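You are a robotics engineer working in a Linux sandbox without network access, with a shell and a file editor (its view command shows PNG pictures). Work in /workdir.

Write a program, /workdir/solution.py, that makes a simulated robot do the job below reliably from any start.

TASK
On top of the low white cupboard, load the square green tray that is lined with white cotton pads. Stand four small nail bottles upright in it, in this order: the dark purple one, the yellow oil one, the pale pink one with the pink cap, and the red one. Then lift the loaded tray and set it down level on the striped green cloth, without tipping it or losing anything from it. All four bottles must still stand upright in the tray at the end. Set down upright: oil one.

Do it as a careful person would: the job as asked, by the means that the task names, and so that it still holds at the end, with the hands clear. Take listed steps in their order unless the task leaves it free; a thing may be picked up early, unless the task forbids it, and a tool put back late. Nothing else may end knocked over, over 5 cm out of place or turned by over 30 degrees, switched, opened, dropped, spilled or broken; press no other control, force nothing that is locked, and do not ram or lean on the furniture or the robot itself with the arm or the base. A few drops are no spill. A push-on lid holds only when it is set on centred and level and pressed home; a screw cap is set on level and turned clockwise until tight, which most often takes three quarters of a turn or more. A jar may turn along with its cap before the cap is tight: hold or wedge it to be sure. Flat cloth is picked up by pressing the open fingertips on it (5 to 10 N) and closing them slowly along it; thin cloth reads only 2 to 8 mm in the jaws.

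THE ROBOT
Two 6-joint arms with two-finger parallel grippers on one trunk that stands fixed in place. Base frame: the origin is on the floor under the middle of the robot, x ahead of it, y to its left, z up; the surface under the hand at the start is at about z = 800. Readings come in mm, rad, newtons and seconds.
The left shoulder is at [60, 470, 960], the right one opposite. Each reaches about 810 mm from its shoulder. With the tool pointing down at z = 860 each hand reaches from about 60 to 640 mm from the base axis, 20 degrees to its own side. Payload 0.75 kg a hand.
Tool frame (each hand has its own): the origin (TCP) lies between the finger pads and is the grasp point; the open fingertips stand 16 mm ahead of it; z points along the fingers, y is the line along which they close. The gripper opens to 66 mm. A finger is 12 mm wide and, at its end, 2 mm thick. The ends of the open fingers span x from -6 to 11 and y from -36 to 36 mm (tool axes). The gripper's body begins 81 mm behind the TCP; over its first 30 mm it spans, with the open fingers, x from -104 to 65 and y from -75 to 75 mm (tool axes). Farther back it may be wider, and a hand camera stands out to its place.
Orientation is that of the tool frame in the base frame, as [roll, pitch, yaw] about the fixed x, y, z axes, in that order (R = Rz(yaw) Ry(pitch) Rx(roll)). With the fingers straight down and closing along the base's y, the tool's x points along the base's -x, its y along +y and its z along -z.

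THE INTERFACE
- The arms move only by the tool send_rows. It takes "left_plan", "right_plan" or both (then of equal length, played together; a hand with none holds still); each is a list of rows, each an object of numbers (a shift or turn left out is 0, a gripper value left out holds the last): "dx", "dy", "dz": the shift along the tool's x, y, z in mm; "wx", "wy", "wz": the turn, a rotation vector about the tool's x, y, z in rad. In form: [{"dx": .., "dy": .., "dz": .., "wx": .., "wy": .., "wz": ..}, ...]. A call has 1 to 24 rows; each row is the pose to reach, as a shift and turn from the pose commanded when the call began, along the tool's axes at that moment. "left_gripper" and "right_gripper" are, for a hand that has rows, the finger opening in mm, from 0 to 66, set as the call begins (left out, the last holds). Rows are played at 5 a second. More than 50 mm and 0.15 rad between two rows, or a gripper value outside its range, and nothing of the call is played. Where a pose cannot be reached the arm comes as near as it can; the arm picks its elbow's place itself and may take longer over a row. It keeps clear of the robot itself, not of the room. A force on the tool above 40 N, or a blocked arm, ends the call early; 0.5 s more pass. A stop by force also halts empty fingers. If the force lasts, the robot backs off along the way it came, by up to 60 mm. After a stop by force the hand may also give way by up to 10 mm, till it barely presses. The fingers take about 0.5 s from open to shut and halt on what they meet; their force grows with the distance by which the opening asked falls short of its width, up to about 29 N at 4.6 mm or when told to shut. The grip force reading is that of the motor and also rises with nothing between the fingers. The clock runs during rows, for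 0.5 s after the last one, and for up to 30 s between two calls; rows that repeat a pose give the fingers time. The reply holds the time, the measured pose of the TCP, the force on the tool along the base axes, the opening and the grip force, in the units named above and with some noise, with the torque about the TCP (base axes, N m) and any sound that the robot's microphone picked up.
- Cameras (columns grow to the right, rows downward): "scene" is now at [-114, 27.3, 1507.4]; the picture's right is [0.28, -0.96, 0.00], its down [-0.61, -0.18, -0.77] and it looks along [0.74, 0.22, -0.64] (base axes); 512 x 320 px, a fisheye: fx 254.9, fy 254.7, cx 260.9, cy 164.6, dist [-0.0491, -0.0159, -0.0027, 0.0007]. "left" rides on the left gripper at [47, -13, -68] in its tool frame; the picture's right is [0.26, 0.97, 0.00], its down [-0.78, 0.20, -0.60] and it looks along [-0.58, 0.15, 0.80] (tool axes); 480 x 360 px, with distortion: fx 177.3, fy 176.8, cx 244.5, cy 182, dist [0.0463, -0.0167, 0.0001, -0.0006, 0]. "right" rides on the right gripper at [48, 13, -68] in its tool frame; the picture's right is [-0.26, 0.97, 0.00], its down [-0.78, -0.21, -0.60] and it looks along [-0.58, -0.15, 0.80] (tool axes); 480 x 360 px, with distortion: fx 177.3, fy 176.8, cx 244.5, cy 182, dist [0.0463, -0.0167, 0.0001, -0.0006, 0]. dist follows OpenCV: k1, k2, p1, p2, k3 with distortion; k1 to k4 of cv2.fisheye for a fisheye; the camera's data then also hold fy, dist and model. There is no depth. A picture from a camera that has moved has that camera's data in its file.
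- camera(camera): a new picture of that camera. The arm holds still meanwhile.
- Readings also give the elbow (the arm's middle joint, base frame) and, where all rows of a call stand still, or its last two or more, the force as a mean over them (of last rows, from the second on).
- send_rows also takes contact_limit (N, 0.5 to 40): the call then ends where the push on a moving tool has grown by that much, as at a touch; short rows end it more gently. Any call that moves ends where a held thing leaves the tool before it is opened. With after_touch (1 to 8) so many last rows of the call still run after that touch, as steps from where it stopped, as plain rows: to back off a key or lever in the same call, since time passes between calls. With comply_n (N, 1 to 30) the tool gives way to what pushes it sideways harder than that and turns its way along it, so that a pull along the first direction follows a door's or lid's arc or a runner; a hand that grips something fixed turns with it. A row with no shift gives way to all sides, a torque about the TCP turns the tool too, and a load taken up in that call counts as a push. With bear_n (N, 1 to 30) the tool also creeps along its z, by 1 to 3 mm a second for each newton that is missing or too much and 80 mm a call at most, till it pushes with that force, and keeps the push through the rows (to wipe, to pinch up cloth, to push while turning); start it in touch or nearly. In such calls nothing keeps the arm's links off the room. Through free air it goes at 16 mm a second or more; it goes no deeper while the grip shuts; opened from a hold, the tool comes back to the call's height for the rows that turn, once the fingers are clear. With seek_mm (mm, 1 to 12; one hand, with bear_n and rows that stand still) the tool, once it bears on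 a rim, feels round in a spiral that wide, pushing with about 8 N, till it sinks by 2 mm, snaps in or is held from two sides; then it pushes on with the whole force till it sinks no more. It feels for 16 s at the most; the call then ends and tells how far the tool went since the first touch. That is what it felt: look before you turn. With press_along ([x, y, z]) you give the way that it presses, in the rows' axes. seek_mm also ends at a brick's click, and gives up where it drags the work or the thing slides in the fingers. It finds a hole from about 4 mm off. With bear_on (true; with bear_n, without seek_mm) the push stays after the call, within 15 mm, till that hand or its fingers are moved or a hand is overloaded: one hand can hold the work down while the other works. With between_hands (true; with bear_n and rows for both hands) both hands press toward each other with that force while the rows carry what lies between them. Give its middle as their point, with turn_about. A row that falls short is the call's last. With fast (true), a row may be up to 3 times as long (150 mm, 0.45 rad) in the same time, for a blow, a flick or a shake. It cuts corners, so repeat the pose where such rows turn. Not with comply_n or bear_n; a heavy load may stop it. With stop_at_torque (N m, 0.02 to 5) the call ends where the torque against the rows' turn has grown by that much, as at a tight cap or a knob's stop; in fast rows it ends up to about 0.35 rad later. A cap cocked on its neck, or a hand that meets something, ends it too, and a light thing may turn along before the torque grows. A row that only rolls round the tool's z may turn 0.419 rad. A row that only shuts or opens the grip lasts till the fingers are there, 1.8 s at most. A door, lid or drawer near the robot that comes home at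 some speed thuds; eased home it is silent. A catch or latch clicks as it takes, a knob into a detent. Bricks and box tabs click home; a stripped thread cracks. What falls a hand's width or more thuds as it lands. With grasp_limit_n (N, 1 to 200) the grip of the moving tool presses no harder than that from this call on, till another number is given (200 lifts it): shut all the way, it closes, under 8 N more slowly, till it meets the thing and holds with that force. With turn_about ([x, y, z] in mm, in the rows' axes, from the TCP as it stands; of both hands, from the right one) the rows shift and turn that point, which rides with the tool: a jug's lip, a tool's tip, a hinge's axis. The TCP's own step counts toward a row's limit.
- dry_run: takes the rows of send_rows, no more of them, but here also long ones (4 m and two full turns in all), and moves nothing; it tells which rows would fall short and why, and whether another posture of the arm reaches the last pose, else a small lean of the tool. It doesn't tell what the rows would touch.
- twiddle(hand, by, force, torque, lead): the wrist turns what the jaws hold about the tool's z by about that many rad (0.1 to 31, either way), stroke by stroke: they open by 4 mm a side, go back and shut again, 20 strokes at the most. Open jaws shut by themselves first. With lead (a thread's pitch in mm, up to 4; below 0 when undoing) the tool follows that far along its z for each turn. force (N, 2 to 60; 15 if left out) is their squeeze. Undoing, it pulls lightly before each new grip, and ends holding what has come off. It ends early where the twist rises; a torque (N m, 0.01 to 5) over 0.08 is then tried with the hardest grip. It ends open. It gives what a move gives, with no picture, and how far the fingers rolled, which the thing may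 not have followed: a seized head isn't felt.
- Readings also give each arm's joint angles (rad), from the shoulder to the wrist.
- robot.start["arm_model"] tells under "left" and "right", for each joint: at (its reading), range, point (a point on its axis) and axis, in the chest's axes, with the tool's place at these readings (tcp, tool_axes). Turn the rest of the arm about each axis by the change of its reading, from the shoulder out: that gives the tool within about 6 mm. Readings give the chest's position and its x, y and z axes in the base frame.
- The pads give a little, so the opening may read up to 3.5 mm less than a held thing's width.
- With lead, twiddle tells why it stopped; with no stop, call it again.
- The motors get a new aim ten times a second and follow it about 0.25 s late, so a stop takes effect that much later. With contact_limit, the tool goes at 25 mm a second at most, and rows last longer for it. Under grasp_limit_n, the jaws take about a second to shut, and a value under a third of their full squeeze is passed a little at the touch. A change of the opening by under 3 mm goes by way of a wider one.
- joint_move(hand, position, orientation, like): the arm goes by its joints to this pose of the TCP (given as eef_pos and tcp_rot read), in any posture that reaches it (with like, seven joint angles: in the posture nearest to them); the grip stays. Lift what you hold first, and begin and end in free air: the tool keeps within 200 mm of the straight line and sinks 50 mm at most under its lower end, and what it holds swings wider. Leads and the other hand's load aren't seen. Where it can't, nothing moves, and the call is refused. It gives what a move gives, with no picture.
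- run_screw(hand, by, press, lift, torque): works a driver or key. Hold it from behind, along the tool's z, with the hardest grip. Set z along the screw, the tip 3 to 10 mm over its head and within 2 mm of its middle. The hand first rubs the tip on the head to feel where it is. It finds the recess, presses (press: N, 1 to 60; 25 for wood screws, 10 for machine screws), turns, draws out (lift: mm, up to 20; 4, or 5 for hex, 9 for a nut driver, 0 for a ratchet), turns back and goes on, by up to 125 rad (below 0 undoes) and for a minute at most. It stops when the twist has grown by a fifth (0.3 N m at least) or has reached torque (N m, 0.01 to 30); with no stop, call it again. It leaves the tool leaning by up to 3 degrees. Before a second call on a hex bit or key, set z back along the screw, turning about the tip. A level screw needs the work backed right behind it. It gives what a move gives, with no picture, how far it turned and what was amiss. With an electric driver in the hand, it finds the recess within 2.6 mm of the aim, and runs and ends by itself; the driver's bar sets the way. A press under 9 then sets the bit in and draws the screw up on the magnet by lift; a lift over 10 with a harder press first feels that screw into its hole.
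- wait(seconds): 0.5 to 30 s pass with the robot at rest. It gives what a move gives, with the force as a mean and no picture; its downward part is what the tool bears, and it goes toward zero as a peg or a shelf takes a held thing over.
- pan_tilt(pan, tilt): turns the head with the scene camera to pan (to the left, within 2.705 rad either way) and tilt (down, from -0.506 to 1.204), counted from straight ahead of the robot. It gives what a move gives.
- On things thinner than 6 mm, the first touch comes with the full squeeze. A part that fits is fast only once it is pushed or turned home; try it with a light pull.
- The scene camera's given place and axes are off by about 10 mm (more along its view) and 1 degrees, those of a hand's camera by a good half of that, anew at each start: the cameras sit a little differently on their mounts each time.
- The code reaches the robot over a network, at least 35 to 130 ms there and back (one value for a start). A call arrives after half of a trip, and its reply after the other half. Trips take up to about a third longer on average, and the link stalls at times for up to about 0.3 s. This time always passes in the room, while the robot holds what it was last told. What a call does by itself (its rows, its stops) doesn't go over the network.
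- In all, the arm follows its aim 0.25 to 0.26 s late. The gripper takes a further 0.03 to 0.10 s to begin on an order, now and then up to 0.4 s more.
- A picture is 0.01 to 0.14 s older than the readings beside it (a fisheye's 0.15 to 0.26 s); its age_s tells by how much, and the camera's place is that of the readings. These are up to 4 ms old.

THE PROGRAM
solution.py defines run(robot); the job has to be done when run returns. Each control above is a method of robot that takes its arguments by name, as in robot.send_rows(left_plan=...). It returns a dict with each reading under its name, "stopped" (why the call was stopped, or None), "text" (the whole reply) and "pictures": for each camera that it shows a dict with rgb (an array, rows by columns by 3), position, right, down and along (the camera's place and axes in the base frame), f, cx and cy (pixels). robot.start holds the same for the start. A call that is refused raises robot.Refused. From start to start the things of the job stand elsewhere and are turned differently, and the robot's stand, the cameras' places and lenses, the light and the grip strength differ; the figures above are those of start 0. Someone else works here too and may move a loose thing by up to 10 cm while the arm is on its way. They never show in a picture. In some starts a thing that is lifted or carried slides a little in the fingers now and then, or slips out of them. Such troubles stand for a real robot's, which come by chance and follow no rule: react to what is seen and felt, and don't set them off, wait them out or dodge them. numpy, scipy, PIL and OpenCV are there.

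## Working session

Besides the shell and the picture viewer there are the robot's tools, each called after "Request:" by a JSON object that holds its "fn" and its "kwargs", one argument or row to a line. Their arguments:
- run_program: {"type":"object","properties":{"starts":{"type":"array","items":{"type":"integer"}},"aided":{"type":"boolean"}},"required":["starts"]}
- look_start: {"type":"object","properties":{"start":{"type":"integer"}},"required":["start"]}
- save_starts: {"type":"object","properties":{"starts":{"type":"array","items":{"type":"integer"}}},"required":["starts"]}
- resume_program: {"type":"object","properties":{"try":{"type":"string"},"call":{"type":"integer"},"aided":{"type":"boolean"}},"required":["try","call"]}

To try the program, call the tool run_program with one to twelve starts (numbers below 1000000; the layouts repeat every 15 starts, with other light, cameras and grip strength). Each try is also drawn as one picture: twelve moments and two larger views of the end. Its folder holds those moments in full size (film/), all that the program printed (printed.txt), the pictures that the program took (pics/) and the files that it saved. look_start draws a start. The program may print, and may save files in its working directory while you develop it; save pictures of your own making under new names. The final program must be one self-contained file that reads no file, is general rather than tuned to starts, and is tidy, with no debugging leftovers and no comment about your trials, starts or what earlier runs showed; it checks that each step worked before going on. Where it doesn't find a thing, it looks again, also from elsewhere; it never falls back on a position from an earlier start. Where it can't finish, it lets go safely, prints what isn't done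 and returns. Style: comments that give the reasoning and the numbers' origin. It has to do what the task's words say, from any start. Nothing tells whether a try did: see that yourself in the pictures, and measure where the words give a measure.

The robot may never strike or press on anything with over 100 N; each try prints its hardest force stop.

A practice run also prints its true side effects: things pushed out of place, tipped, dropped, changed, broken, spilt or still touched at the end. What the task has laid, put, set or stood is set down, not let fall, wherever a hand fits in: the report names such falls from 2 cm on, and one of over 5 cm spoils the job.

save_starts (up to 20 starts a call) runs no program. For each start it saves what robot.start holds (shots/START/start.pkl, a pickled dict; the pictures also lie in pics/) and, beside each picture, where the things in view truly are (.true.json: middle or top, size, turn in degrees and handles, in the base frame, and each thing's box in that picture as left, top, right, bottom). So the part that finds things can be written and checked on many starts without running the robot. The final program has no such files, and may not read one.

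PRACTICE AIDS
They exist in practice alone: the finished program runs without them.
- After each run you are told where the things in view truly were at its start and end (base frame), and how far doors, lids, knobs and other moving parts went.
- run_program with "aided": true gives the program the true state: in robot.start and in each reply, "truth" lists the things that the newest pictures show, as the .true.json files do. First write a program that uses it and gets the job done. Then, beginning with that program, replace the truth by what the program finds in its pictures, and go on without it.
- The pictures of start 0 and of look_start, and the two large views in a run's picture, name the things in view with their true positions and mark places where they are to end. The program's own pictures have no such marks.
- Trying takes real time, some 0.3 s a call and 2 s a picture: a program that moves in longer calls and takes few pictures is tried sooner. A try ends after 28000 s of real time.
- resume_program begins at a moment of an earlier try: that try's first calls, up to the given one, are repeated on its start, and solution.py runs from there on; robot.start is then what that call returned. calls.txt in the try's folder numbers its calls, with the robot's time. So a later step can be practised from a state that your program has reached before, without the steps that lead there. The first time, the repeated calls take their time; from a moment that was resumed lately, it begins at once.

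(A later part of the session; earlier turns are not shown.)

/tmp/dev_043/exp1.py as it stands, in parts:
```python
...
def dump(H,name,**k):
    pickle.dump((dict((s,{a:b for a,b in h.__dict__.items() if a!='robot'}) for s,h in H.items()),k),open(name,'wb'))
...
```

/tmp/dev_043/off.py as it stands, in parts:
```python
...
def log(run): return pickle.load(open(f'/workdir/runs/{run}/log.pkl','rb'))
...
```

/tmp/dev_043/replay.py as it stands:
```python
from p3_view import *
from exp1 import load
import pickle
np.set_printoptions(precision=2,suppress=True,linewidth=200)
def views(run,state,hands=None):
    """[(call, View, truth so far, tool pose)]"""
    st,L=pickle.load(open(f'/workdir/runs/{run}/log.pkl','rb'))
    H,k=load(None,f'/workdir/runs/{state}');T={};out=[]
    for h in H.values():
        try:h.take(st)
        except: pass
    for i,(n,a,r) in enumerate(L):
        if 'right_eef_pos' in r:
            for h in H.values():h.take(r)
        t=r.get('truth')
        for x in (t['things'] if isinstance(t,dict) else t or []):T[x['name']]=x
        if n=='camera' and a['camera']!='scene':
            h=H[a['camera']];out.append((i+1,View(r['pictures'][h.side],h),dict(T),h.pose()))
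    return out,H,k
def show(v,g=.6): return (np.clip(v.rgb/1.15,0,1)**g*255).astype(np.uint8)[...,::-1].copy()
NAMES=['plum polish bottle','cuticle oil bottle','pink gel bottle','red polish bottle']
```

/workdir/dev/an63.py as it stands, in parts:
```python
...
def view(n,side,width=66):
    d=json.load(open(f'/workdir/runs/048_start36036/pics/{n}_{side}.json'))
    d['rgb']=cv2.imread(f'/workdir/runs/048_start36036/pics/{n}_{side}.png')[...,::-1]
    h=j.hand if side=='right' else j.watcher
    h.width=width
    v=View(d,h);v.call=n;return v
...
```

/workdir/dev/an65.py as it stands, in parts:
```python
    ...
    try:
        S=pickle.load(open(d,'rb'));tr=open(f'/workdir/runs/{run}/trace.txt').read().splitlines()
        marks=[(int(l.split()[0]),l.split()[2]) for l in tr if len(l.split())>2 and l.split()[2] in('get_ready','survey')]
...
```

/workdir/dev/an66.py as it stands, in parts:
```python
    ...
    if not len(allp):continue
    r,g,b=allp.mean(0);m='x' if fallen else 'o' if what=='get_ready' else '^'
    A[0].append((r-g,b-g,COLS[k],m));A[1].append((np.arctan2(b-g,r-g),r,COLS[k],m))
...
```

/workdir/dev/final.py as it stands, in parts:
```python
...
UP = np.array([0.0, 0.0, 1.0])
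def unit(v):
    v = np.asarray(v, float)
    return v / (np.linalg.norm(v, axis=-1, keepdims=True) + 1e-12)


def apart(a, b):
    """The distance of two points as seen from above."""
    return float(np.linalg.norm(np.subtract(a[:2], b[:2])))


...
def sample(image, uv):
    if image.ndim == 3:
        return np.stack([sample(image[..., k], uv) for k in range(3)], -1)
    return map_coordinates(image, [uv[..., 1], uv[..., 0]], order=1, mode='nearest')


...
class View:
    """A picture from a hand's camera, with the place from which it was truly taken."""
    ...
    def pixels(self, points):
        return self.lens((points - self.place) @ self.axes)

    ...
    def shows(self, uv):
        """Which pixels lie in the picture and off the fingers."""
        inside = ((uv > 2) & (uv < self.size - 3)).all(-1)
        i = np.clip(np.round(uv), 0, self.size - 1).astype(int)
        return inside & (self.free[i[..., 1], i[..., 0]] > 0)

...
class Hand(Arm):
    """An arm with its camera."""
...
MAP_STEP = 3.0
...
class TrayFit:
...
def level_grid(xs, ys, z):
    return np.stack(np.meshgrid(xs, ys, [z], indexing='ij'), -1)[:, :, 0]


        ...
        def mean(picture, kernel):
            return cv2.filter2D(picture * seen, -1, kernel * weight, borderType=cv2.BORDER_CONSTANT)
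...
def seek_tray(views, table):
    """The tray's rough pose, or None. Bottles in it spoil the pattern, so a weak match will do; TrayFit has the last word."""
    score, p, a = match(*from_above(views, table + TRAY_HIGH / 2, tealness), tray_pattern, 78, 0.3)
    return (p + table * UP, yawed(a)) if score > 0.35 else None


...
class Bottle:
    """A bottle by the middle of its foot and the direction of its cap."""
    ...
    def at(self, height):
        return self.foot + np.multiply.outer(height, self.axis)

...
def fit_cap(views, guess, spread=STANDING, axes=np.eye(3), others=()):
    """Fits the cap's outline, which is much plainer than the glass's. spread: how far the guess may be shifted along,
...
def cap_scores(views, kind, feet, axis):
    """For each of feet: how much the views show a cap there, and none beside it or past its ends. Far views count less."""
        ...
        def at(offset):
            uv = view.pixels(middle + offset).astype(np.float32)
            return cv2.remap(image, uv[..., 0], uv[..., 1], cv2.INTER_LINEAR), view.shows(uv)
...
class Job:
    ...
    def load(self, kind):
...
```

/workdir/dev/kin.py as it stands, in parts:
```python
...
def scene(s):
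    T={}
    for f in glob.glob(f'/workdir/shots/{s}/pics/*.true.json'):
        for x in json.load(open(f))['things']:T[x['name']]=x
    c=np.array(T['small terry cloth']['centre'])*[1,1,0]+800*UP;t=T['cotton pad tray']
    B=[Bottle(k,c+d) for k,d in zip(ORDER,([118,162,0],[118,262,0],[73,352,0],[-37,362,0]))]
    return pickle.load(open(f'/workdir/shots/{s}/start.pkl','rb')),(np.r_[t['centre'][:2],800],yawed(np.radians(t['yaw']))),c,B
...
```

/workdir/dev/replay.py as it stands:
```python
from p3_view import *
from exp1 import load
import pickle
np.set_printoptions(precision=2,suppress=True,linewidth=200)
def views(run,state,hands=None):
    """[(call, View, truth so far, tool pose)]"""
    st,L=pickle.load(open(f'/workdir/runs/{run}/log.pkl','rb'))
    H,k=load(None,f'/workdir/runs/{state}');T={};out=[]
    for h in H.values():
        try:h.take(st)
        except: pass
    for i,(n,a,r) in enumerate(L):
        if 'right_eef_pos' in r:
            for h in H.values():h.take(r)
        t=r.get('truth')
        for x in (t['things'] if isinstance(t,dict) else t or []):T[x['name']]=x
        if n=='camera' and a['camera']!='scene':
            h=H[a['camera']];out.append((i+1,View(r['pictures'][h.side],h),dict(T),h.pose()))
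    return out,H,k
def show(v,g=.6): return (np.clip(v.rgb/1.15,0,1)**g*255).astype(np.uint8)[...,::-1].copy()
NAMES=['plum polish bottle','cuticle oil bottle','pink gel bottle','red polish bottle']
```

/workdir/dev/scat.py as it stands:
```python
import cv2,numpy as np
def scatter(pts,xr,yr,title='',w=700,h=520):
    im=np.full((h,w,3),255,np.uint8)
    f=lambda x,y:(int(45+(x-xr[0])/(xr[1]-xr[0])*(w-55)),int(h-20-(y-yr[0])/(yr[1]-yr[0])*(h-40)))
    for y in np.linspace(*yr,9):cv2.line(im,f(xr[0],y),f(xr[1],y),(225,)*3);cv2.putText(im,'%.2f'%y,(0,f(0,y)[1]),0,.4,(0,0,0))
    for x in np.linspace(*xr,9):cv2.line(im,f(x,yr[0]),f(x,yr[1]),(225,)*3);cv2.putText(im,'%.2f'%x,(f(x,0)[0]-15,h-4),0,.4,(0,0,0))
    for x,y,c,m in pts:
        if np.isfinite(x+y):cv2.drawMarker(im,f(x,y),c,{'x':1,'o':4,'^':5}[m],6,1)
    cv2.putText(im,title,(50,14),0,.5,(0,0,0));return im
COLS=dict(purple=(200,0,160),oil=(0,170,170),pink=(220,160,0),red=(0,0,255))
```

View /workdir/view/a.png

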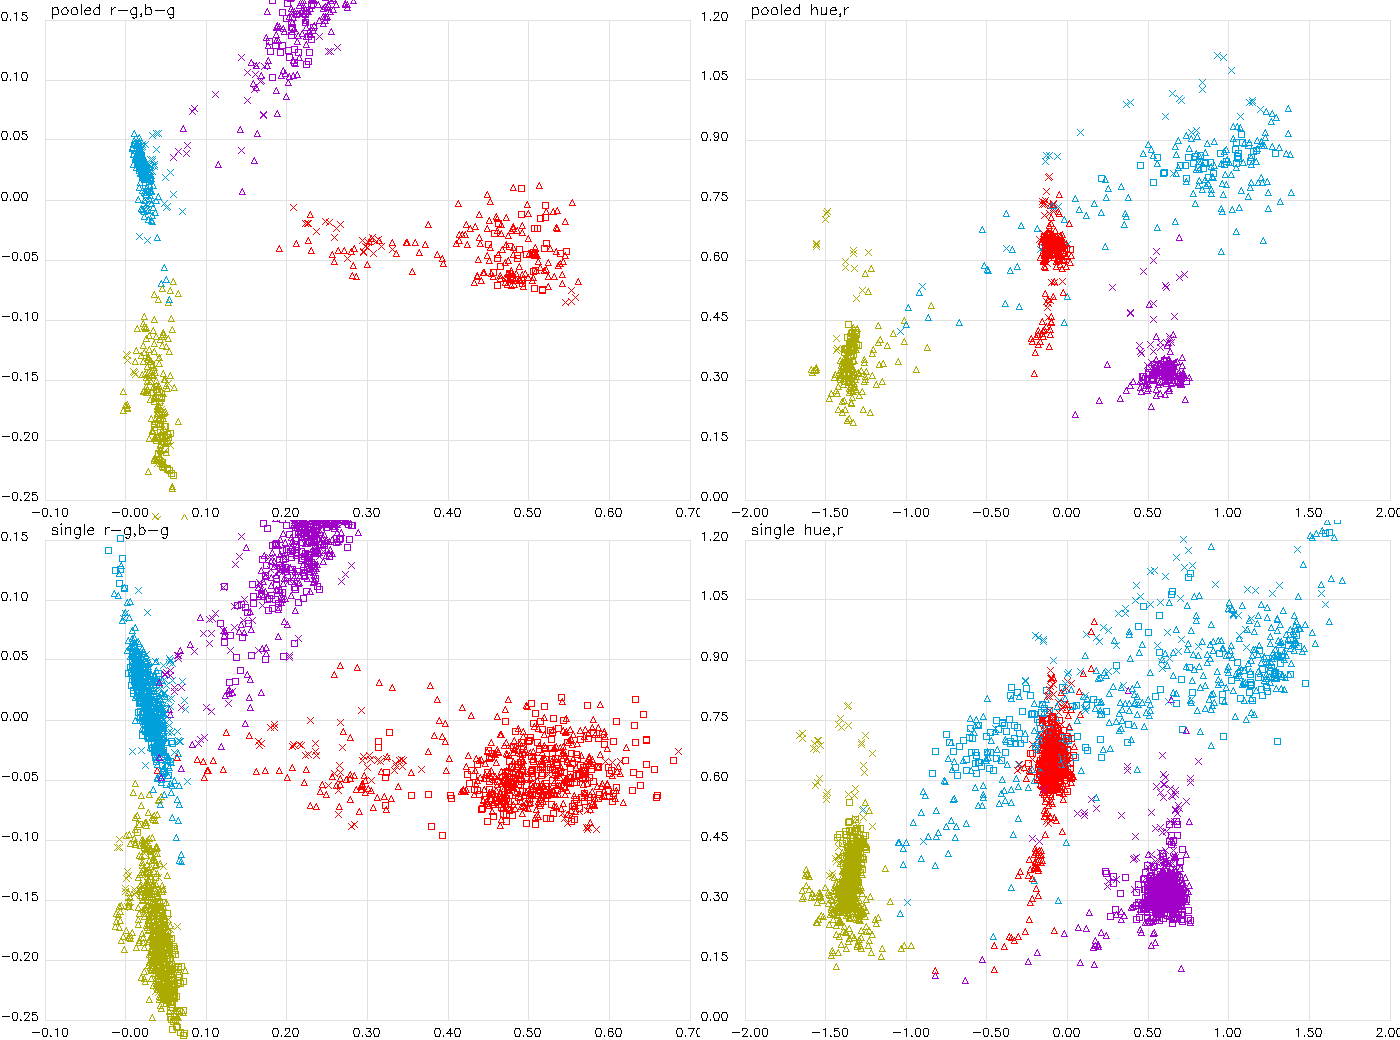

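```bash
cd /workdir/dev; cat > an67.py <<'E'
"""jumps of things in the truth while no hand is near"""
from off import *
import glob
for d in sorted(glob.glob('/workdir/runs/*/log.pkl')):
    run=d.split('/')[-2]
    if run<'012':continue
    st,L=log(run);last={};out=[];hand=None;seen=False
    for i,(n,a,r) in enumerate([('s',{},st)]+L):
        if 'right_eef_pos' in r:hand=np.array(r['right_eef_pos'])
        t=r.get('truth')
        for x in (t['things'] if isinstance(t,dict) else t or []):
            seen=True
            if x['name'] not in tracer.N.values():continue
            p=np.array(x['centre'],float)
            if x['name'] in last:
                q,hq,iq=last[x['name']]
                if np.linalg.norm(p-q)>12 and min(np.linalg.norm(hand-p),np.linalg.norm(hq-q))>90 and i-iq<6:out.append((iq,i,x['name'][:8],(p-q).round().tolist(),x.get('tilt')))
            last[x['name']]=p,hand,i
    if seen:print(run,len(L),out[:3])
    log.cache_clear()
E
python3 an67.py
```

```text
012_start1 157 [(134, 135, 'pink gel', [-1.0, 2.0, 17.0], 5), (134, 135, 'red poli', [-1.0, 1.0, 17.0], 5), (137, 138, 'pink gel', [16.0, -202.0, 4.0], 5)]
013_start2 166 [(143, 144, 'plum pol', [0.0, 1.0, 26.0], 1), (143, 144, 'red poli', [1.0, 1.0, 26.0], 1), (147, 148, 'plum pol', [11.0, -152.0, 3.0], 1)]
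013_start3 167 [(144, 145, 'cuticle ', [-1.0, -1.0, 28.0], 1), (144, 145, 'red poli', [0.0, -1.0, 28.0], 1), (147, 148, 'cuticle ', [7.0, -204.0, -10.0], 5)]
014_start10 155 [(133, 134, 'cuticle ', [-1.0, 0.0, 27.0], 1), (133, 134, 'red poli', [-1.0, -1.0, 27.0], 1), (136, 137, 'cuticle ', [-7.0, -157.0, 2.0], 1)]
014_start11 158 [(135, 136, 'pink gel', [-1.0, 0.0, 27.0], 1), (135, 136, 'red poli', [-1.0, -1.0, 27.0], 1), (139, 140, 'pink gel', [-8.0, -165.0, -1.0], 1)]
014_start4 154 [(129, 130, 'cuticle ', [0.0, -1.0, 27.0], 2), (129, 130, 'pink gel', [0.0, -1.0, 26.0], 2), (132, 133, 'cuticle ', [22.0, -161.0, 1.0], 2)]
014_start5 139 []
014_start6 165 [(140, 141, 'cuticle ', [-1.0, -2.0, 26.0], 2), (140, 141, 'red poli', [-1.0, -2.0, 26.0], 1), (144, 145, 'cuticle ', [-14.0, -149.0, -3.0], 2)]
014_start7 153 [(129, 130, 'cuticle ', [0.0, -1.0, 25.0], 2), (129, 130, 'red poli', [0.0, 0.0, 25.0], 2), (133, 134, 'cuticle ', [-2.0, -194.0, -3.0], 2)]
014_start8 160 [(138, 139, 'cuticle ', [-2.0, -1.0, 28.0], 1), (138, 139, 'red poli', [-1.0, -1.0, 28.0], 1), (141, 142, 'cuticle ', [5.0, -158.0, 2.0], 1)]
014_start9 171 [(149, 150, 'plum pol', [-1.0, -1.0, 27.0], 1), (149, 150, 'red poli', [-1.0, 0.0, 28.0], 1), (152, 153, 'plum pol', [13.0, -149.0, 2.0], 1)]
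015_start5 27 [(0, 1, 'plum pol', [-79.0, 41.0, 2.0], 1), (0, 1, 'cuticle ', [-72.0, -8.0, 2.0], 0), (0, 1, 'pink gel', [-106.0, -132.0, 2.0], 0)]
016_start5 124 [(0, 1, 'plum pol', [-79.0, 41.0, 2.0], 1), (0, 1, 'cuticle ', [-72.0, -8.0, 2.0], 0), (0, 1, 'pink gel', [-106.0, -132.0, 2.0], 0)]
017_start12 203 [(179, 180, 'cuticle ', [-1.0, 0.0, 27.0], 1), (179, 180, 'red poli', [-2.0, 0.0, 26.0], 1), (182, 183, 'cuticle ', [0.0, -79.0, 2.0], 1)]
017_start13 168 [(143, 144, 'cuticle ', [-1.0, 0.0, 27.0], 1), (143, 144, 'pink gel', [0.0, 0.0, 27.0], 1), (146, 147, 'cuticle ', [6.0, -74.0, -7.0], 3)]
017_start14 0 []
017_start15 151 [(53, 54, 'cotton p', [-254.0, 76.0, -602.0], 83), (54, 55, 'cotton p', [139.0, -12.0, -169.0], 27)]
017_start16 164 [(138, 139, 'pink gel', [-1.0, -1.0, 26.0], 1), (138, 139, 'red poli', [-2.0, 0.0, 26.0], 1), (141, 142, 'pink gel', [-15.0, -87.0, 2.0], 1)]
017_start17 178 [(131, 132, 'plum pol', [0.0, -1.0, 29.0], 1), (131, 132, 'red poli', [1.0, -1.0, 30.0], 0), (133, 134, 'plum pol', [4.0, -80.0, 3.0], 2)]
017_start19 163 [(140, 141, 'cuticle ', [0.0, -1.0, 28.0], 1), (140, 141, 'pink gel', [0.0, -1.0, 28.0], 1), (142, 143, 'cuticle ', [10.0, -94.0, 1.0], 1)]
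017_start20 157 [(134, 135, 'pink gel', [-1.0, 0.0, 29.0], 0), (134, 135, 'red poli', [-1.0, -1.0, 29.0], 0), (136, 137, 'pink gel', [-7.0, -72.0, 3.0], 2)]
017_start21 197 [(176, 177, 'cuticle ', [-1.0, -2.0, 29.0], 0), (176, 177, 'red poli', [-1.0, -1.0, 29.0], 0), (178, 179, 'cuticle ', [-8.0, -88.0, 5.0], 1)]
018_start14 177 [(147, 148, 'cuticle ', [0.0, -1.0, 29.0], 1), (147, 148, 'red poli', [-1.0, 0.0, 28.0], 1), (150, 151, 'cuticle ', [5.0, -60.0, 2.0], 2)]
018_start15 185 [(154, 155, 'cuticle ', [0.0, -1.0, 25.0], 2), (154, 155, 'red poli', [0.0, -1.0, 25.0], 2), (158, 159, 'cuticle ', [10.0, -64.0, -1.0], 1)]
018_start17 183 [(148, 149, 'plum pol', [-1.0, -1.0, 26.0], 1), (148, 149, 'red poli', [-1.0, -1.0, 27.0], 1), (152, 153, 'plum pol', [6.0, -81.0, 3.0], 1)]
019_start15 139 [(0, 1, 'cuticle ', [-178.0, -33.0, 2.0], 0), (113, 114, 'cuticle ', [-1.0, -1.0, 27.0], 1), (113, 114, 'red poli', [-1.0, -1.0, 27.0], 1)]
020_start17 164 [(0, 1, 'plum pol', [-166.0, 117.0, 30.0], 1), (0, 1, 'red poli', [52.0, -81.0, 30.0], 1), (1, 2, 'plum pol', [9.0, -132.0, -1.0], 1)]
021_start17 65 [(0, 1, 'plum pol', [-149.0, -118.0, 7.0], 0), (0, 1, 'cuticle ', [-158.0, -264.0, 8.0], 7), (0, 1, 'pink gel', [-30.0, -332.0, -1.0], 86)]
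022_start17 172 [(0, 1, 'plum pol', [-166.0, 117.0, 30.0], 1), (0, 1, 'red poli', [52.0, -81.0, 30.0], 1), (1, 2, 'plum pol', [9.0, -132.0, -1.0], 1)]
023_start17 133 [(0, 1, 'plum pol', [-166.0, 117.0, 30.0], 1), (0, 1, 'red poli', [52.0, -81.0, 30.0], 1), (1, 2, 'plum pol', [9.0, -132.0, -1.0], 1)]
026_start17 27 [(0, 1, 'plum pol', [-165.0, 118.0, 3.0], 0), (0, 1, 'red poli', [52.0, -80.0, 2.0], 0), (2, 3, 'plum pol', [0.0, 0.0, 28.0], 1)]
027_start15 27 [(0, 1, 'cuticle ', [-178.0, -32.0, 2.0], 0), (0, 1, 'red poli', [38.0, -139.0, 2.0], 0), (2, 3, 'cuticle ', [-1.0, -2.0, 27.0], 2)]
028_start22 170 [(143, 144, 'cuticle ', [0.0, 0.0, 23.0], 2), (143, 144, 'red poli', [-1.0, 0.0, 23.0], 2), (146, 147, 'cuticle ', [-2.0, -62.0, -2.0], 1)]
028_start23 186 [(160, 161, 'cuticle ', [-1.0, -1.0, 26.0], 2), (160, 161, 'red poli', [0.0, -1.0, 26.0], 2), (163, 164, 'cuticle ', [2.0, -59.0, -1.0], 0)]
033_start10010 179 [(152, 153, 'cuticle ', [-2.0, 0.0, 28.0], 0), (152, 153, 'red poli', [-2.0, -2.0, 28.0], 0), (155, 156, 'cuticle ', [-4.0, -54.0, 0.0], 1)]
033_start9009 182 [(157, 158, 'plum pol', [0.0, 0.0, 28.0], 1), (157, 158, 'red poli', [0.0, 1.0, 28.0], 1), (159, 160, 'plum pol', [4.0, -54.0, 2.0], 0)]
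034_start10010 493 [(0, 1, 'plum pol', [-63.0, 75.0, -6.0], 87), (0, 1, 'cuticle ', [-52.0, 44.0, -2.0], 106), (0, 1, 'pink gel', [-109.0, -93.0, -6.0], 88)]
035_start10010 651 [(0, 1, 'plum pol', [-63.0, 75.0, -6.0], 87), (0, 1, 'cuticle ', [-52.0, 44.0, -2.0], 106), (0, 1, 'pink gel', [-109.0, -93.0, -6.0], 88)]
036_start10010 456 [(0, 1, 'plum pol', [-63.0, 75.0, -6.0], 87), (0, 1, 'cuticle ', [-52.0, 44.0, -2.0], 106), (0, 1, 'pink gel', [-109.0, -93.0, -6.0], 88)]
037_start24 290 [(224, 225, 'plum pol', [0.0, 1.0, 35.0], 1), (224, 225, 'red poli', [0.0, 0.0, 35.0], 1), (226, 227, 'plum pol', [7.0, -48.0, 2.0], 1)]
037_start25 228 [(205, 206, 'cuticle ', [0.0, 0.0, 33.0], 0), (205, 206, 'red poli', [-1.0, -1.0, 33.0], 1), (207, 208, 'cuticle ', [-4.0, -67.0, 0.0], 0)]
037_start26 300 [(190, 191, 'pink gel', [0.0, 14.0, 4.0], 17), (190, 191, 'red poli', [2.0, 15.0, 4.0], 20), (228, 229, 'pink gel', [-1.0, 1.0, 26.0], 5)]
037_start28 271 [(199, 200, 'cuticle ', [-1.0, -2.0, 35.0], 1), (199, 200, 'pink gel', [-1.0, -3.0, 34.0], 1), (201, 202, 'cuticle ', [6.0, -49.0, 2.0], 0)]
039_start22 172 []
039_start26 208 []
039_start27 186 []
039_start7007 180 []
040_start26 83 []
041_start26 105 [(82, 83, 'pink gel', [-1.0, -2.0, 34.0], 1), (82, 83, 'red poli', [-2.0, -1.0, 34.0], 3), (84, 85, 'pink gel', [-5.0, -61.0, 1.0], 2)]
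042_start26 57 []
045_start11011 181 []
045_start18018 254 []
045_start9009 218 []
046_start11011 102 [(0, 1, 'cuticle ', [-115.0, -40.0, 2.0], 1), (0, 1, 'pink gel', [-61.0, -85.0, 2.0], 0), (12, 13, 'cuticle ', [3.0, -12.0, 0.0], 1)]
049_start36036 607 [(194, 195, 'pink gel', [14.0, 25.0, 0.0], 92)]
049_start43043 176 []
```

```bash
cd /workdir/dev; cat > an68.py <<'E'
"""does anything move on the table, unheld, before the first touch?"""
from off import *
import glob
for d in sorted(glob.glob('/workdir/runs/*/log.pkl')):
    run=d.split('/')[-2]
    if run<'012':continue
    st,L=log(run);first={};out=[];done=set();mind={}
    if 'get_ready' not in open(d.replace('log.pkl','trace.txt')).read():continue
    for i,(n,a,r) in enumerate([('s',{},st)]+L):
        if 'right_eef_pos' in r:hand=np.array(r['right_eef_pos'])
        for k,p in first.items():
            if k!='small terry cloth' and apart(hand,p)<(25 if 'bottle' in k else 90) and hand[2]<(875 if 'bottle' in k else 830):done.add(k)
        t=r.get('truth')
        for x in (t['things'] if isinstance(t,dict) else t or []):
            k=x['name'];p=np.array(x['centre'],float)
            if 'brush' in k or 'pad ' in k and 'tray' not in k:continue
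            first.setdefault(k,p)
            if k not in done and apart(p,first[k])>10:out.append((i,k,(p-first[k]).round().tolist()));done.add(k)
    print(run,out)
    log.cache_clear()
E
python3 an68.py; cat /workdir/runs/04[378]*/printed.txt | sort | uniq -c;  cat /workdir/runs/029*/printed.txt | sort | uniq -c
```

```text
      1                   ~~~~~~~~~~~~~~^^^^^^^^^^^^^^^^^^
      1        ~~~~~~~~~~~~~~~~~~~~^^
      1     Job(robot).do()
      1     if max(pried, self.pinch.sag(self.hand.look())) > MOST_SAG:
      1     if np.abs(J @ step).max() < 0.02:
      1     return umr_maximum(a, axis, None, out, keepdims, initial, where)
      1     self.carry_tray()
      1     self.check_pinch()
      1     self.step(len(mishaps))
      1     x = robust_fit(lambda x: self.pattern(view, image, x) - pattern, x, spread, 0.5)
      1     ~~~~~~~~~^^^^^^^^^^^^^^
      1     ~~~~~~~~~~~~~^^
      1     ~~~~~~~~~~~~~~~^^
      1     ~~~~~~~~~~~~~~~~^^
      1   File "<frozen runpy>", line 203, in _run_module_as_main
      1   File "<frozen runpy>", line 88, in _run_code
      1   File "solution.py", line 1768, in check_pinch
      1   File "solution.py", line 1778, in carry_tray
      1   File "solution.py", line 1848, in step
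      1   File "solution.py", line 1854, in do
      1   File "solution.py", line 1874, in run
      1   File "solution.py", line 705, in sag
      1   File "solution.py", line 96, in robust_fit
      1   arrmean = um.true_divide(arrmean, div, out=arrmean,
      1   ret = _var(a, axis=axis, dtype=dtype, out=out, ddof=ddof,
      2   ret = ret.dtype.type(ret / rcount)
      1   return (green - green.mean()) / (green.std() + 1e-6)
      1 
numpy/_core/_methods.py:144: RuntimeWarning: invalid value encountered in divide
      1 
numpy/_core/_methods.py:180: RuntimeWarning: invalid value encountered in divide
      1 
numpy/_core/_methods.py:214: RuntimeWarning: invalid value encountered in divide
      1 
numpy/_core/_methods.py:222: RuntimeWarning: Degrees of freedom <= 0 for slice
      2 A step failed: the oil bottle has slid to the end of its cap.
      4 A step failed: the purple bottle is not to be seen.
      1 A step failed: the red bottle has slid to the end of its cap.
      4 A step failed: the red bottle is not to be seen.
      2 A step failed: the right arm cannot reach [375. -52. 888.].
      2 A step failed: the right arm cannot reach [375. -53. 886.].
      2 A step failed: the right arm cannot reach [375. -53. 887.].
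      1 A step failed: the right arm cannot reach [375. -53. 889.].
      1 A step failed: the right arm cannot reach [376. -51. 890.].
      1 A step failed: the right arm cannot reach [376. -52. 888.].
      1 A step failed: the right arm cannot reach [376. -52. 890.].
      1 A step failed: the right arm cannot reach [377. -53. 881.].
      1 A step failed: the right arm cannot reach [377. -54. 889.].
      1 A step failed: the right arm was stopped: stopped in row 10 (right hand): the held thing left the tool; the commanded pose is now the measured one.
      3 A step failed: the tray sags in the fingers.
      1 Not done: the end could not be checked.
      1 Not done: the pink bottle is not stood in the tray; the red bottle is not stood in the tray; the loaded tray is not set down on the cloth.
      1 Not done: the red bottle is not stood in the tray; the loaded tray is not set down on the cloth.
     28 The four bottles stand in the tray, and the tray stands on the cloth.
      1 Traceback (most recent call last):
      1 ValueError: zero-size array to reduction operation maximum which has no identity
      1 solution.py:699: RuntimeWarning: Mean of empty slice.
      2 A step failed: the fallen oil bottle cannot be got at.
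      2 A step failed: the fallen purple bottle cannot be got at.
      4 A step failed: the fallen red bottle cannot be got at.
      1 A step failed: the pink bottle has slipped out.
      1 A step failed: the right arm was stopped: stopped in row 1 (right hand): the held thing left the tool; the commanded pose is now the measured one.
      2 A step failed: the right arm was stopped: stopped in row 10 (right hand): the held thing left the tool; the commanded pose is now the measured one.
      2 A step failed: the tray sags in the fingers.
      1 Not done: the purple bottle is not stood in the tray; the oil bottle is not stood in the tray; the pink bottle is not stood in the tray; the red bottle is not stood in the tray; the loaded tray is not set down on the cloth.
      9 The four bottles stand in the tray, and the tray stands on the cloth.Traceback (most recent call last):
  File "/workdir/dev/an68.py", line 15, in <module>
    k=x['name'];p=np.array(x['centre'],float)
                           ~^^^^^^^^^^
KeyError: 'centre'
```

```bash
cd /workdir/dev; sed -i "s/k=x\['name'\];p=np.array(x\['centre'\],float)/k=x['name'];p=np.array(x.get('centre',[0,0,0]),float)/" an68.py; python3 an68.py
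```

```text
012_start1 [(0, 'cotton pad', [-11.0, -60.0, 0.0]), (53, 'cotton pad tray', [-29.0, 16.0, 0.0])]
013_start2 [(0, 'cotton pad', [-1.0, 59.0, 0.0])]
013_start3 [(0, 'cotton pad', [-48.0, -36.0, 0.0]), (88, 'cotton bud', [16.0, 0.0, 0.0])]
014_start10 [(0, 'cotton pad', [12.0, 59.0, 0.0]), (83, 'cotton bud', [16.0, 0.0, 0.0])]
014_start11 [(0, 'cotton pad', [1.0, 61.0, 0.0])]
014_start4 [(0, 'cotton pad', [60.0, -2.0, 0.0])]
014_start5 [(0, 'cotton pad', [58.0, -16.0, 0.0])]
014_start6 [(0, 'cotton pad', [56.0, -22.0, 0.0]), (55, 'plum polish bottle', [-83.0, 5.0, 23.0]), (75, 'cuticle oil bottle', [-68.0, -47.0, 22.0]), (95, 'pink gel bottle', [-108.0, -153.0, 22.0])]
014_start7 [(0, 'cotton pad', [-48.0, -38.0, 0.0]), (81, 'cotton bud', [16.0, 0.0, 0.0])]
014_start8 [(0, 'cotton pad', [-57.0, 21.0, 0.0])]
014_start9 [(0, 'cotton pad', [58.0, 17.0, 0.0])]
017_start12 [(0, 'cotton pad', [60.0, 8.0, 0.0])]
017_start13 [(0, 'cotton pad', [-2.0, 61.0, 0.0])]
017_start14 [(0, 'cotton pad', [4.0, -60.0, 0.0])]
017_start15 [(0, 'cotton pad', [59.0, -8.0, 0.0]), (54, 'cotton pad tray', [-254.0, 76.0, -602.0])]
017_start16 [(0, 'cotton pad', [-11.0, -60.0, 0.0])]
017_start17 [(0, 'cotton pad', [-1.0, 60.0, 0.0]), (82, 'cotton bud', [16.0, 0.0, 0.0])]
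017_start19 [(0, 'cotton pad', [60.0, -1.0, 0.0])]
017_start20 [(0, 'cotton pad', [17.0, 58.0, 0.0]), (84, 'cotton bud', [16.0, 0.0, 0.0])]
017_start21 [(0, 'cotton pad', [-56.0, 22.0, 0.0]), (94, 'plum polish bottle', [-83.0, 4.0, 22.0]), (111, 'cuticle oil bottle', [-70.0, -45.0, 22.0]), (124, 'cotton bud', [16.0, 0.0, 0.0]), (130, 'pink gel bottle', [-108.0, -155.0, 24.0]), (148, 'red polish bottle', [25.0, -120.0, 23.0])]
018_start14 [(0, 'cotton pad', [4.0, -60.0, 0.0]), (53, 'plum polish bottle', [-28.0, 1.0, 21.0]), (74, 'cuticle oil bottle', [-26.0, -8.0, 19.0]), (96, 'pink gel bottle', [-5.0, -30.0, 21.0]), (117, 'red polish bottle', [16.0, -36.0, 24.0])]
018_start15 [(0, 'cotton pad', [59.0, -8.0, 0.0])]
018_start17 [(0, 'cotton pad', [-1.0, 60.0, 0.0]), (90, 'cotton bud', [16.0, 0.0, 0.0])]
028_start22 [(0, 'cotton pad', [38.0, -47.0, 0.0])]
028_start23 [(0, 'cotton pad', [36.0, -77.0, 0.0]), (94, 'cotton bud', [16.0, 0.0, 0.0])]
033_start10010 [(0, 'cotton pad', [-17.0, -58.0, 0.0])]
033_start9009 [(0, 'cotton pad', [-58.0, -17.0, 0.0])]
037_start24 [(0, 'cotton pad', [58.0, 17.0, 0.0])]
037_start25 [(0, 'cotton pad', [-12.0, -59.0, 0.0])]
037_start26 [(0, 'cotton pad', [1.0, 61.0, 0.0]), (101, 'cotton bud', [16.0, 0.0, 0.0])]
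037_start28 [(0, 'cotton pad', [-60.0, -2.0, 0.0])]
039_start22 [(0, 'cotton pad', [38.0, -47.0, 0.0])]
039_start26 [(0, 'cotton pad', [1.0, 61.0, 0.0]), (123, 'cotton bud', [16.0, 0.0, 0.0])]
039_start27 [(0, 'cotton pad', [60.0, 8.0, 0.0])]
039_start7007 [(0, 'cotton pad', [60.0, 1.0, 0.0]), (92, 'cotton bud', [16.0, 0.0, 0.0])]
045_start11011 [(0, 'cotton pad', [59.0, -10.0, 0.0])]
045_start18018 [(0, 'cotton pad', [-48.0, -36.0, 0.0]), (103, 'cotton bud', [16.0, 0.0, 0.0])]
045_start9009 [(0, 'cotton pad', [-58.0, -17.0, 0.0])]
049_start36036 [(0, 'cotton pad', [22.0, 55.0, 0.0]), (90, 'cotton bud', [16.0, 0.0, 0.0])]
049_start43043 [(0, 'cotton pad', [-57.0, 21.0, 0.0]), (87, 'cotton bud', [16.0, 0.0, 0.0])]
```

```bash
cd /workdir/dev; cat > an69.py <<'E'
"""in-tray colours from the plain runs, one uncalibrated view at a time"""
from off import *
import glob,json,os
st=log('049_start43043')[0]
def colour(b,view):
    side = unit(np.cross(b.axis, view.place - b.foot));near = np.cross(side, b.axis)
    arc = [11 * (np.cos(a) * near + np.sin(a) * side) for a in np.linspace(-1.1, 1.1, 5)]
    uv = view.pixels(b.at(np.array([21.0, 24.0, 27.0]))[:, None] + arc).reshape(-1, 2);uv = uv[view.shows(uv)]
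    return sample(view.rgb, uv)
out=[]
for d in sorted(sum([glob.glob(f'/workdir/runs/{a}_*') for a in('029','043','047','048')],[]))[int(sys.argv[1])::2]:
    run=d.split('/')[-1];h=Hand(types.SimpleNamespace(start=st),'right');h.width=66
    calls=[l.split()[-1] for l in open(d+'/calls.txt')]
    fs=sorted(glob.glob(d+'/pics/*_right.json'))
    fs=[f for f in fs if int(os.path.basename(f)[:3])<260][-16:]
    n=0
    for f in fs:
        p=json.load(open(f))
        if p['position'][2]<1000:continue
        p['rgb']=cv2.imread(f[:-4]+'png')[...,::-1];v=View(p,h)
        t=seek_tray([v],800)
        if not t:continue
        grid=level_grid(*(c+np.arange(-90,91,MAP_STEP) for c in t[0][:2]),803)
        found=[]
        for z in(0,-10,10):
            sc=cap_scores([v],'red',grid+z*UP,UP);pk=(sc==cv2.dilate(sc,np.ones((7,7),np.uint8)))&(sc>.25)
            for s,ft in sorted(zip(sc[pk],grid[pk]+z*UP),key=lambda g:-g[0])[:4]:
                b,ag=fit_cap([v],Bottle('red',ft),(15,15,15,.06,.06,.01))
                if ag and all(np.linalg.norm(v.pixels(b.at(55))-v.pixels(o.at(55)))>8 for o in found):found.append(b)
        cs=[colour(b,v) for b in found];cs=[c.mean(0) for c in cs if len(c)>=10]
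        if len(cs)!=3:continue
        cs.sort(key=lambda c:np.arctan2(c[2]-c[1],c[0]-c[1]));oil=cs.pop(0);cs.sort(key=lambda c:c[0]-c[1])
        for k,c in zip(('oil','purple','red'),[oil]+cs):out.append((run,os.path.basename(f),k,c))
        n+=1
    print(run,n)
pickle.dump(out,open(f'/workdir/view/plain{sys.argv[1]}.pkl','wb'))
E
(time python3 an69.py 0) > /tmp/a0 2>&1 & (time python3 an69.py 1) > /tmp/a1 2>&1; wait; cat /tmp/a0 /tmp/a1 | tr '\n' ';'
cat > an70.py <<'E'
import pickle,numpy as np
from scat import *
D=sum([pickle.load(open(f'/workdir/view/col{k}.pkl','rb')) for k in(0,1)],[])
P=sum([pickle.load(open(f'/workdir/view/plain{k}.pkl','rb')) for k in(0,1)],[])
def old(r,g,b):
    h=np.arctan2(b-g,r-g);return 'oil' if h<-.65 else 'purple' if h>.325 else 'red'
def new(r,g,b,k=2,r0=.45,t=.3):
    h=np.arctan2(b-g,r-g);return 'oil' if h<-.65 else 'purple' if h+k*max(r0-r,0)>t else 'red'
S={'pooled':[],'single':[],'plain':[(k,c,(run,f)) for run,f,k,c in P]}
for run,c,what,k,fallen,vs in D:
    if k=='pink':continue
    allp=np.vstack([x[2] for x in vs])
    if len(allp):S['pooled'].append((k,allp.mean(0),(run,c,fallen)))
    S['single']+=[(k,p.mean(0),(run,c,fallen)) for s,d,p in vs if len(p)>=10 and d<400]
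for n,s in S.items():
    print(n,len(s),'old',sum(old(*c)!=k for k,c,_ in s),'new',[sum(new(*c,*a)!=k for k,c,_ in s) for a in((2,.45,.3),(2,.45,.25),(2,.5,.3),(1.5,.6,.35),(2.5,.45,.3))])
for k,c,w in S['plain']+S['pooled']:
    if old(*c)!=k or new(*c)!=k:print(k,c.round(2),w,old(*c),new(*c))
cv2.imwrite('/workdir/view/a.png',scatter([(np.arctan2(c[2]-c[1],c[0]-c[1]),c[0],COLS[k],'^') for k,c,_ in S['plain']],(-2,2),(0,.8),'plain hue,r'))
E
python3 an70.py
```

```text
029_start1001 5;029_start2002 1;029_start4004 3;029_start6006 3;029_start8008 3;043_start11011 1;043_start13013 0;043_start15015 5;043_start18018 6;043_start20020 0;047_start22022 3;047_start24024 0;047_start26026 5;047_start28028 4;047_start30030 2;048_start32032 7;048_start34034 2;048_start36036 1;048_start38038 3;048_start40040 0;048_start42042 3;;real	1m43.467s;user	1m41.978s;sys	0m0.376s;029_start10010 0;029_start3003 1;029_start5005 3;029_start7007 3;029_start9009 2;043_start12012 2;043_start14014 3;043_start17017 1;043_start19019 1;047_start21021 2;047_start23023 3;047_start25025 1;047_start27027 3;047_start29029 3;047_start31031 1;048_start33033 3;048_start35035 3;048_start37037 4;048_start39039 2;048_start41041 3;048_start43043 1;;real	1m29.159s;user	1m27.624s;sys	0m0.281s;pooled 621 old 4 new [1, 0, 1, 0, 1]
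single 2125 old 37 new [13, 13, 13, 13, 17]
plain 306 old 60 new [47, 46, 44, 48, 43]
purple [0.15 0.07 0.06] ('029_start1001', '157_right.json') red purple
red [0.32 0.07 0.29] ('029_start1001', '157_right.json') purple purple
purple [0.25 0.07 0.03] ('043_start15015', '193_right.json') red red
red [0.32 0.04 0.27] ('043_start15015', '193_right.json') purple purple
purple [0.32 0.1  0.06] ('043_start15015', '196_right.json') red red
red [0.31 0.06 0.27] ('043_start15015', '196_right.json') purple purple
purple [0.53 0.52 0.44] ('043_start15015', '235_right.json') oil oil
purple [0.29 0.25 0.09] ('043_start18018', '233_right.json') oil oil
red [0.32 0.07 0.27] ('043_start18018', '233_right.json') purple purple
red [0.31 0.07 0.26] ('043_start18018', '235_right.json') purple purple
red [0.37 0.19 0.34] ('043_start18018', '244_right.json') purple purple
red [0.35 0.12 0.3 ] ('043_start18018', '255_right.json') purple purple
red [0.31 0.05 0.25] ('043_start18018', '257_right.json') purple purple
red [0.33 0.14 0.3 ] ('043_start18018', '259_right.json') purple purple
purple [0.33 0.31 0.12] ('047_start22022', '240_right.json') oil oil
red [0.27 0.13 0.19] ('047_start22022', '240_right.json') purple purple
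red [0.32 0.09 0.26] ('047_start28028', '163_right.json') purple purple
purple [0.25 0.14 0.17] ('048_start32032', '171_right.json') red purple
purple [0.15 0.1  0.05] ('048_start32032', '214_right.json') oil oil
purple [0.22 0.1  0.1 ] ('048_start32032', '216_right.json') red purple
purple [0.17 0.11 0.08] ('048_start32032', '222_right.json') red red
purple [0.21 0.1  0.09] ('048_start32032', '224_right.json') red purple
purple [0.14 0.06 0.05] ('048_start32032', '259_right.json') red purple
purple [0.52 0.46 0.34] ('048_start36036', '223_right.json') oil oil
red [0.18 0.03 0.05] ('048_start36036', '223_right.json') red purple
oil [0.63 0.11 0.07] ('048_start38038', '167_right.json') red red
purple [0.22 0.09 0.11] ('048_start38038', '167_right.json') red purple
purple [0.18 0.09 0.08] ('048_start38038', '173_right.json') red purple
purple [0.37 0.12 0.06] ('048_start42042', '159_right.json') red red
red [0.32 0.04 0.23] ('048_start42042', '159_right.json') purple purple
purple [0.4  0.14 0.05] ('048_start42042', '203_right.json') red red
red [0.31 0.03 0.23] ('048_start42042', '203_right.json') purple purple
purple [0.38 0.11 0.07] ('043_start12012', '159_right.json') red red
red [0.32 0.03 0.26] ('043_start12012', '159_right.json') purple purple
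purple [0.22 0.09 0.06] ('043_start14014', '180_right.json') red red
red [0.31 0.06 0.27] ('043_start14014', '180_right.json') purple purple
purple [0.46 0.42 0.3 ] ('043_start19019', '166_right.json') oil oil
red [0.33 0.04 0.26] ('043_start19019', '166_right.json') purple purple
purple [0.41 0.38 0.34] ('047_start23023', '193_right.json') oil oil
red [0.35 0.09 0.29] ('047_start23023', '193_right.json') purple purple
purple [0.29 0.07 0.04] ('047_start23023', '230_right.json') red red
red [0.33 0.05 0.26] ('047_start23023', '230_right.json') purple purple
purple [0.32 0.12 0.08] ('047_start23023', '232_right.json') red red
red [0.31 0.06 0.25] ('047_start23023', '232_right.json') purple purple
purple [0.24 0.11 0.05] ('047_start29029', '169_right.json') red red
red [0.32 0.05 0.25] ('047_start29029', '169_right.json') purple purple
purple [0.25 0.22 0.06] ('047_start31031', '197_right.json') oil oil
red [0.37 0.11 0.31] ('047_start31031', '197_right.json') purple purple
purple [0.17 0.1  0.07] ('048_start33033', '207_right.json') red red
purple [0.18 0.11 0.08] ('048_start33033', '214_right.json') red red
purple [0.19 0.05 0.09] ('048_start35035', '206_right.json') red purple
purple [0.22 0.08 0.11] ('048_start35035', '208_right.json') red purple
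purple [0.19 0.07 0.09] ('048_start35035', '210_right.json') red purple
oil [0.63 0.11 0.08] ('048_start37037', '224_right.json') red red
purple [0.21 0.08 0.12] ('048_start37037', '224_right.json') red purple
oil [0.67 0.13 0.1 ] ('048_start37037', '228_right.json') red red
purple [0.84 0.72 0.73] ('048_start37037', '228_right.json') red red
red [0.22 0.08 0.13] ('048_start37037', '228_right.json') purple purple
purple [0.17 0.09 0.09] ('048_start37037', '230_right.json') red purple
purple [0.12 0.06 0.08] ('048_start41041', '158_right.json') red purple
purple [0.17 0.06 0.08] ('048_start41041', '202_right.json') red purple
purple [0.25 0.09 0.12] ('049_start43043', 138, False) red purple
purple [0.34 0.22 0.25] ('049_start36036', 137, False) red purple
purple [0.53 0.39 0.43] ('049_start36036', 190, True) red red
purple [0.21 0.07 0.07] ('049_start36036', 607, False) red purple
```

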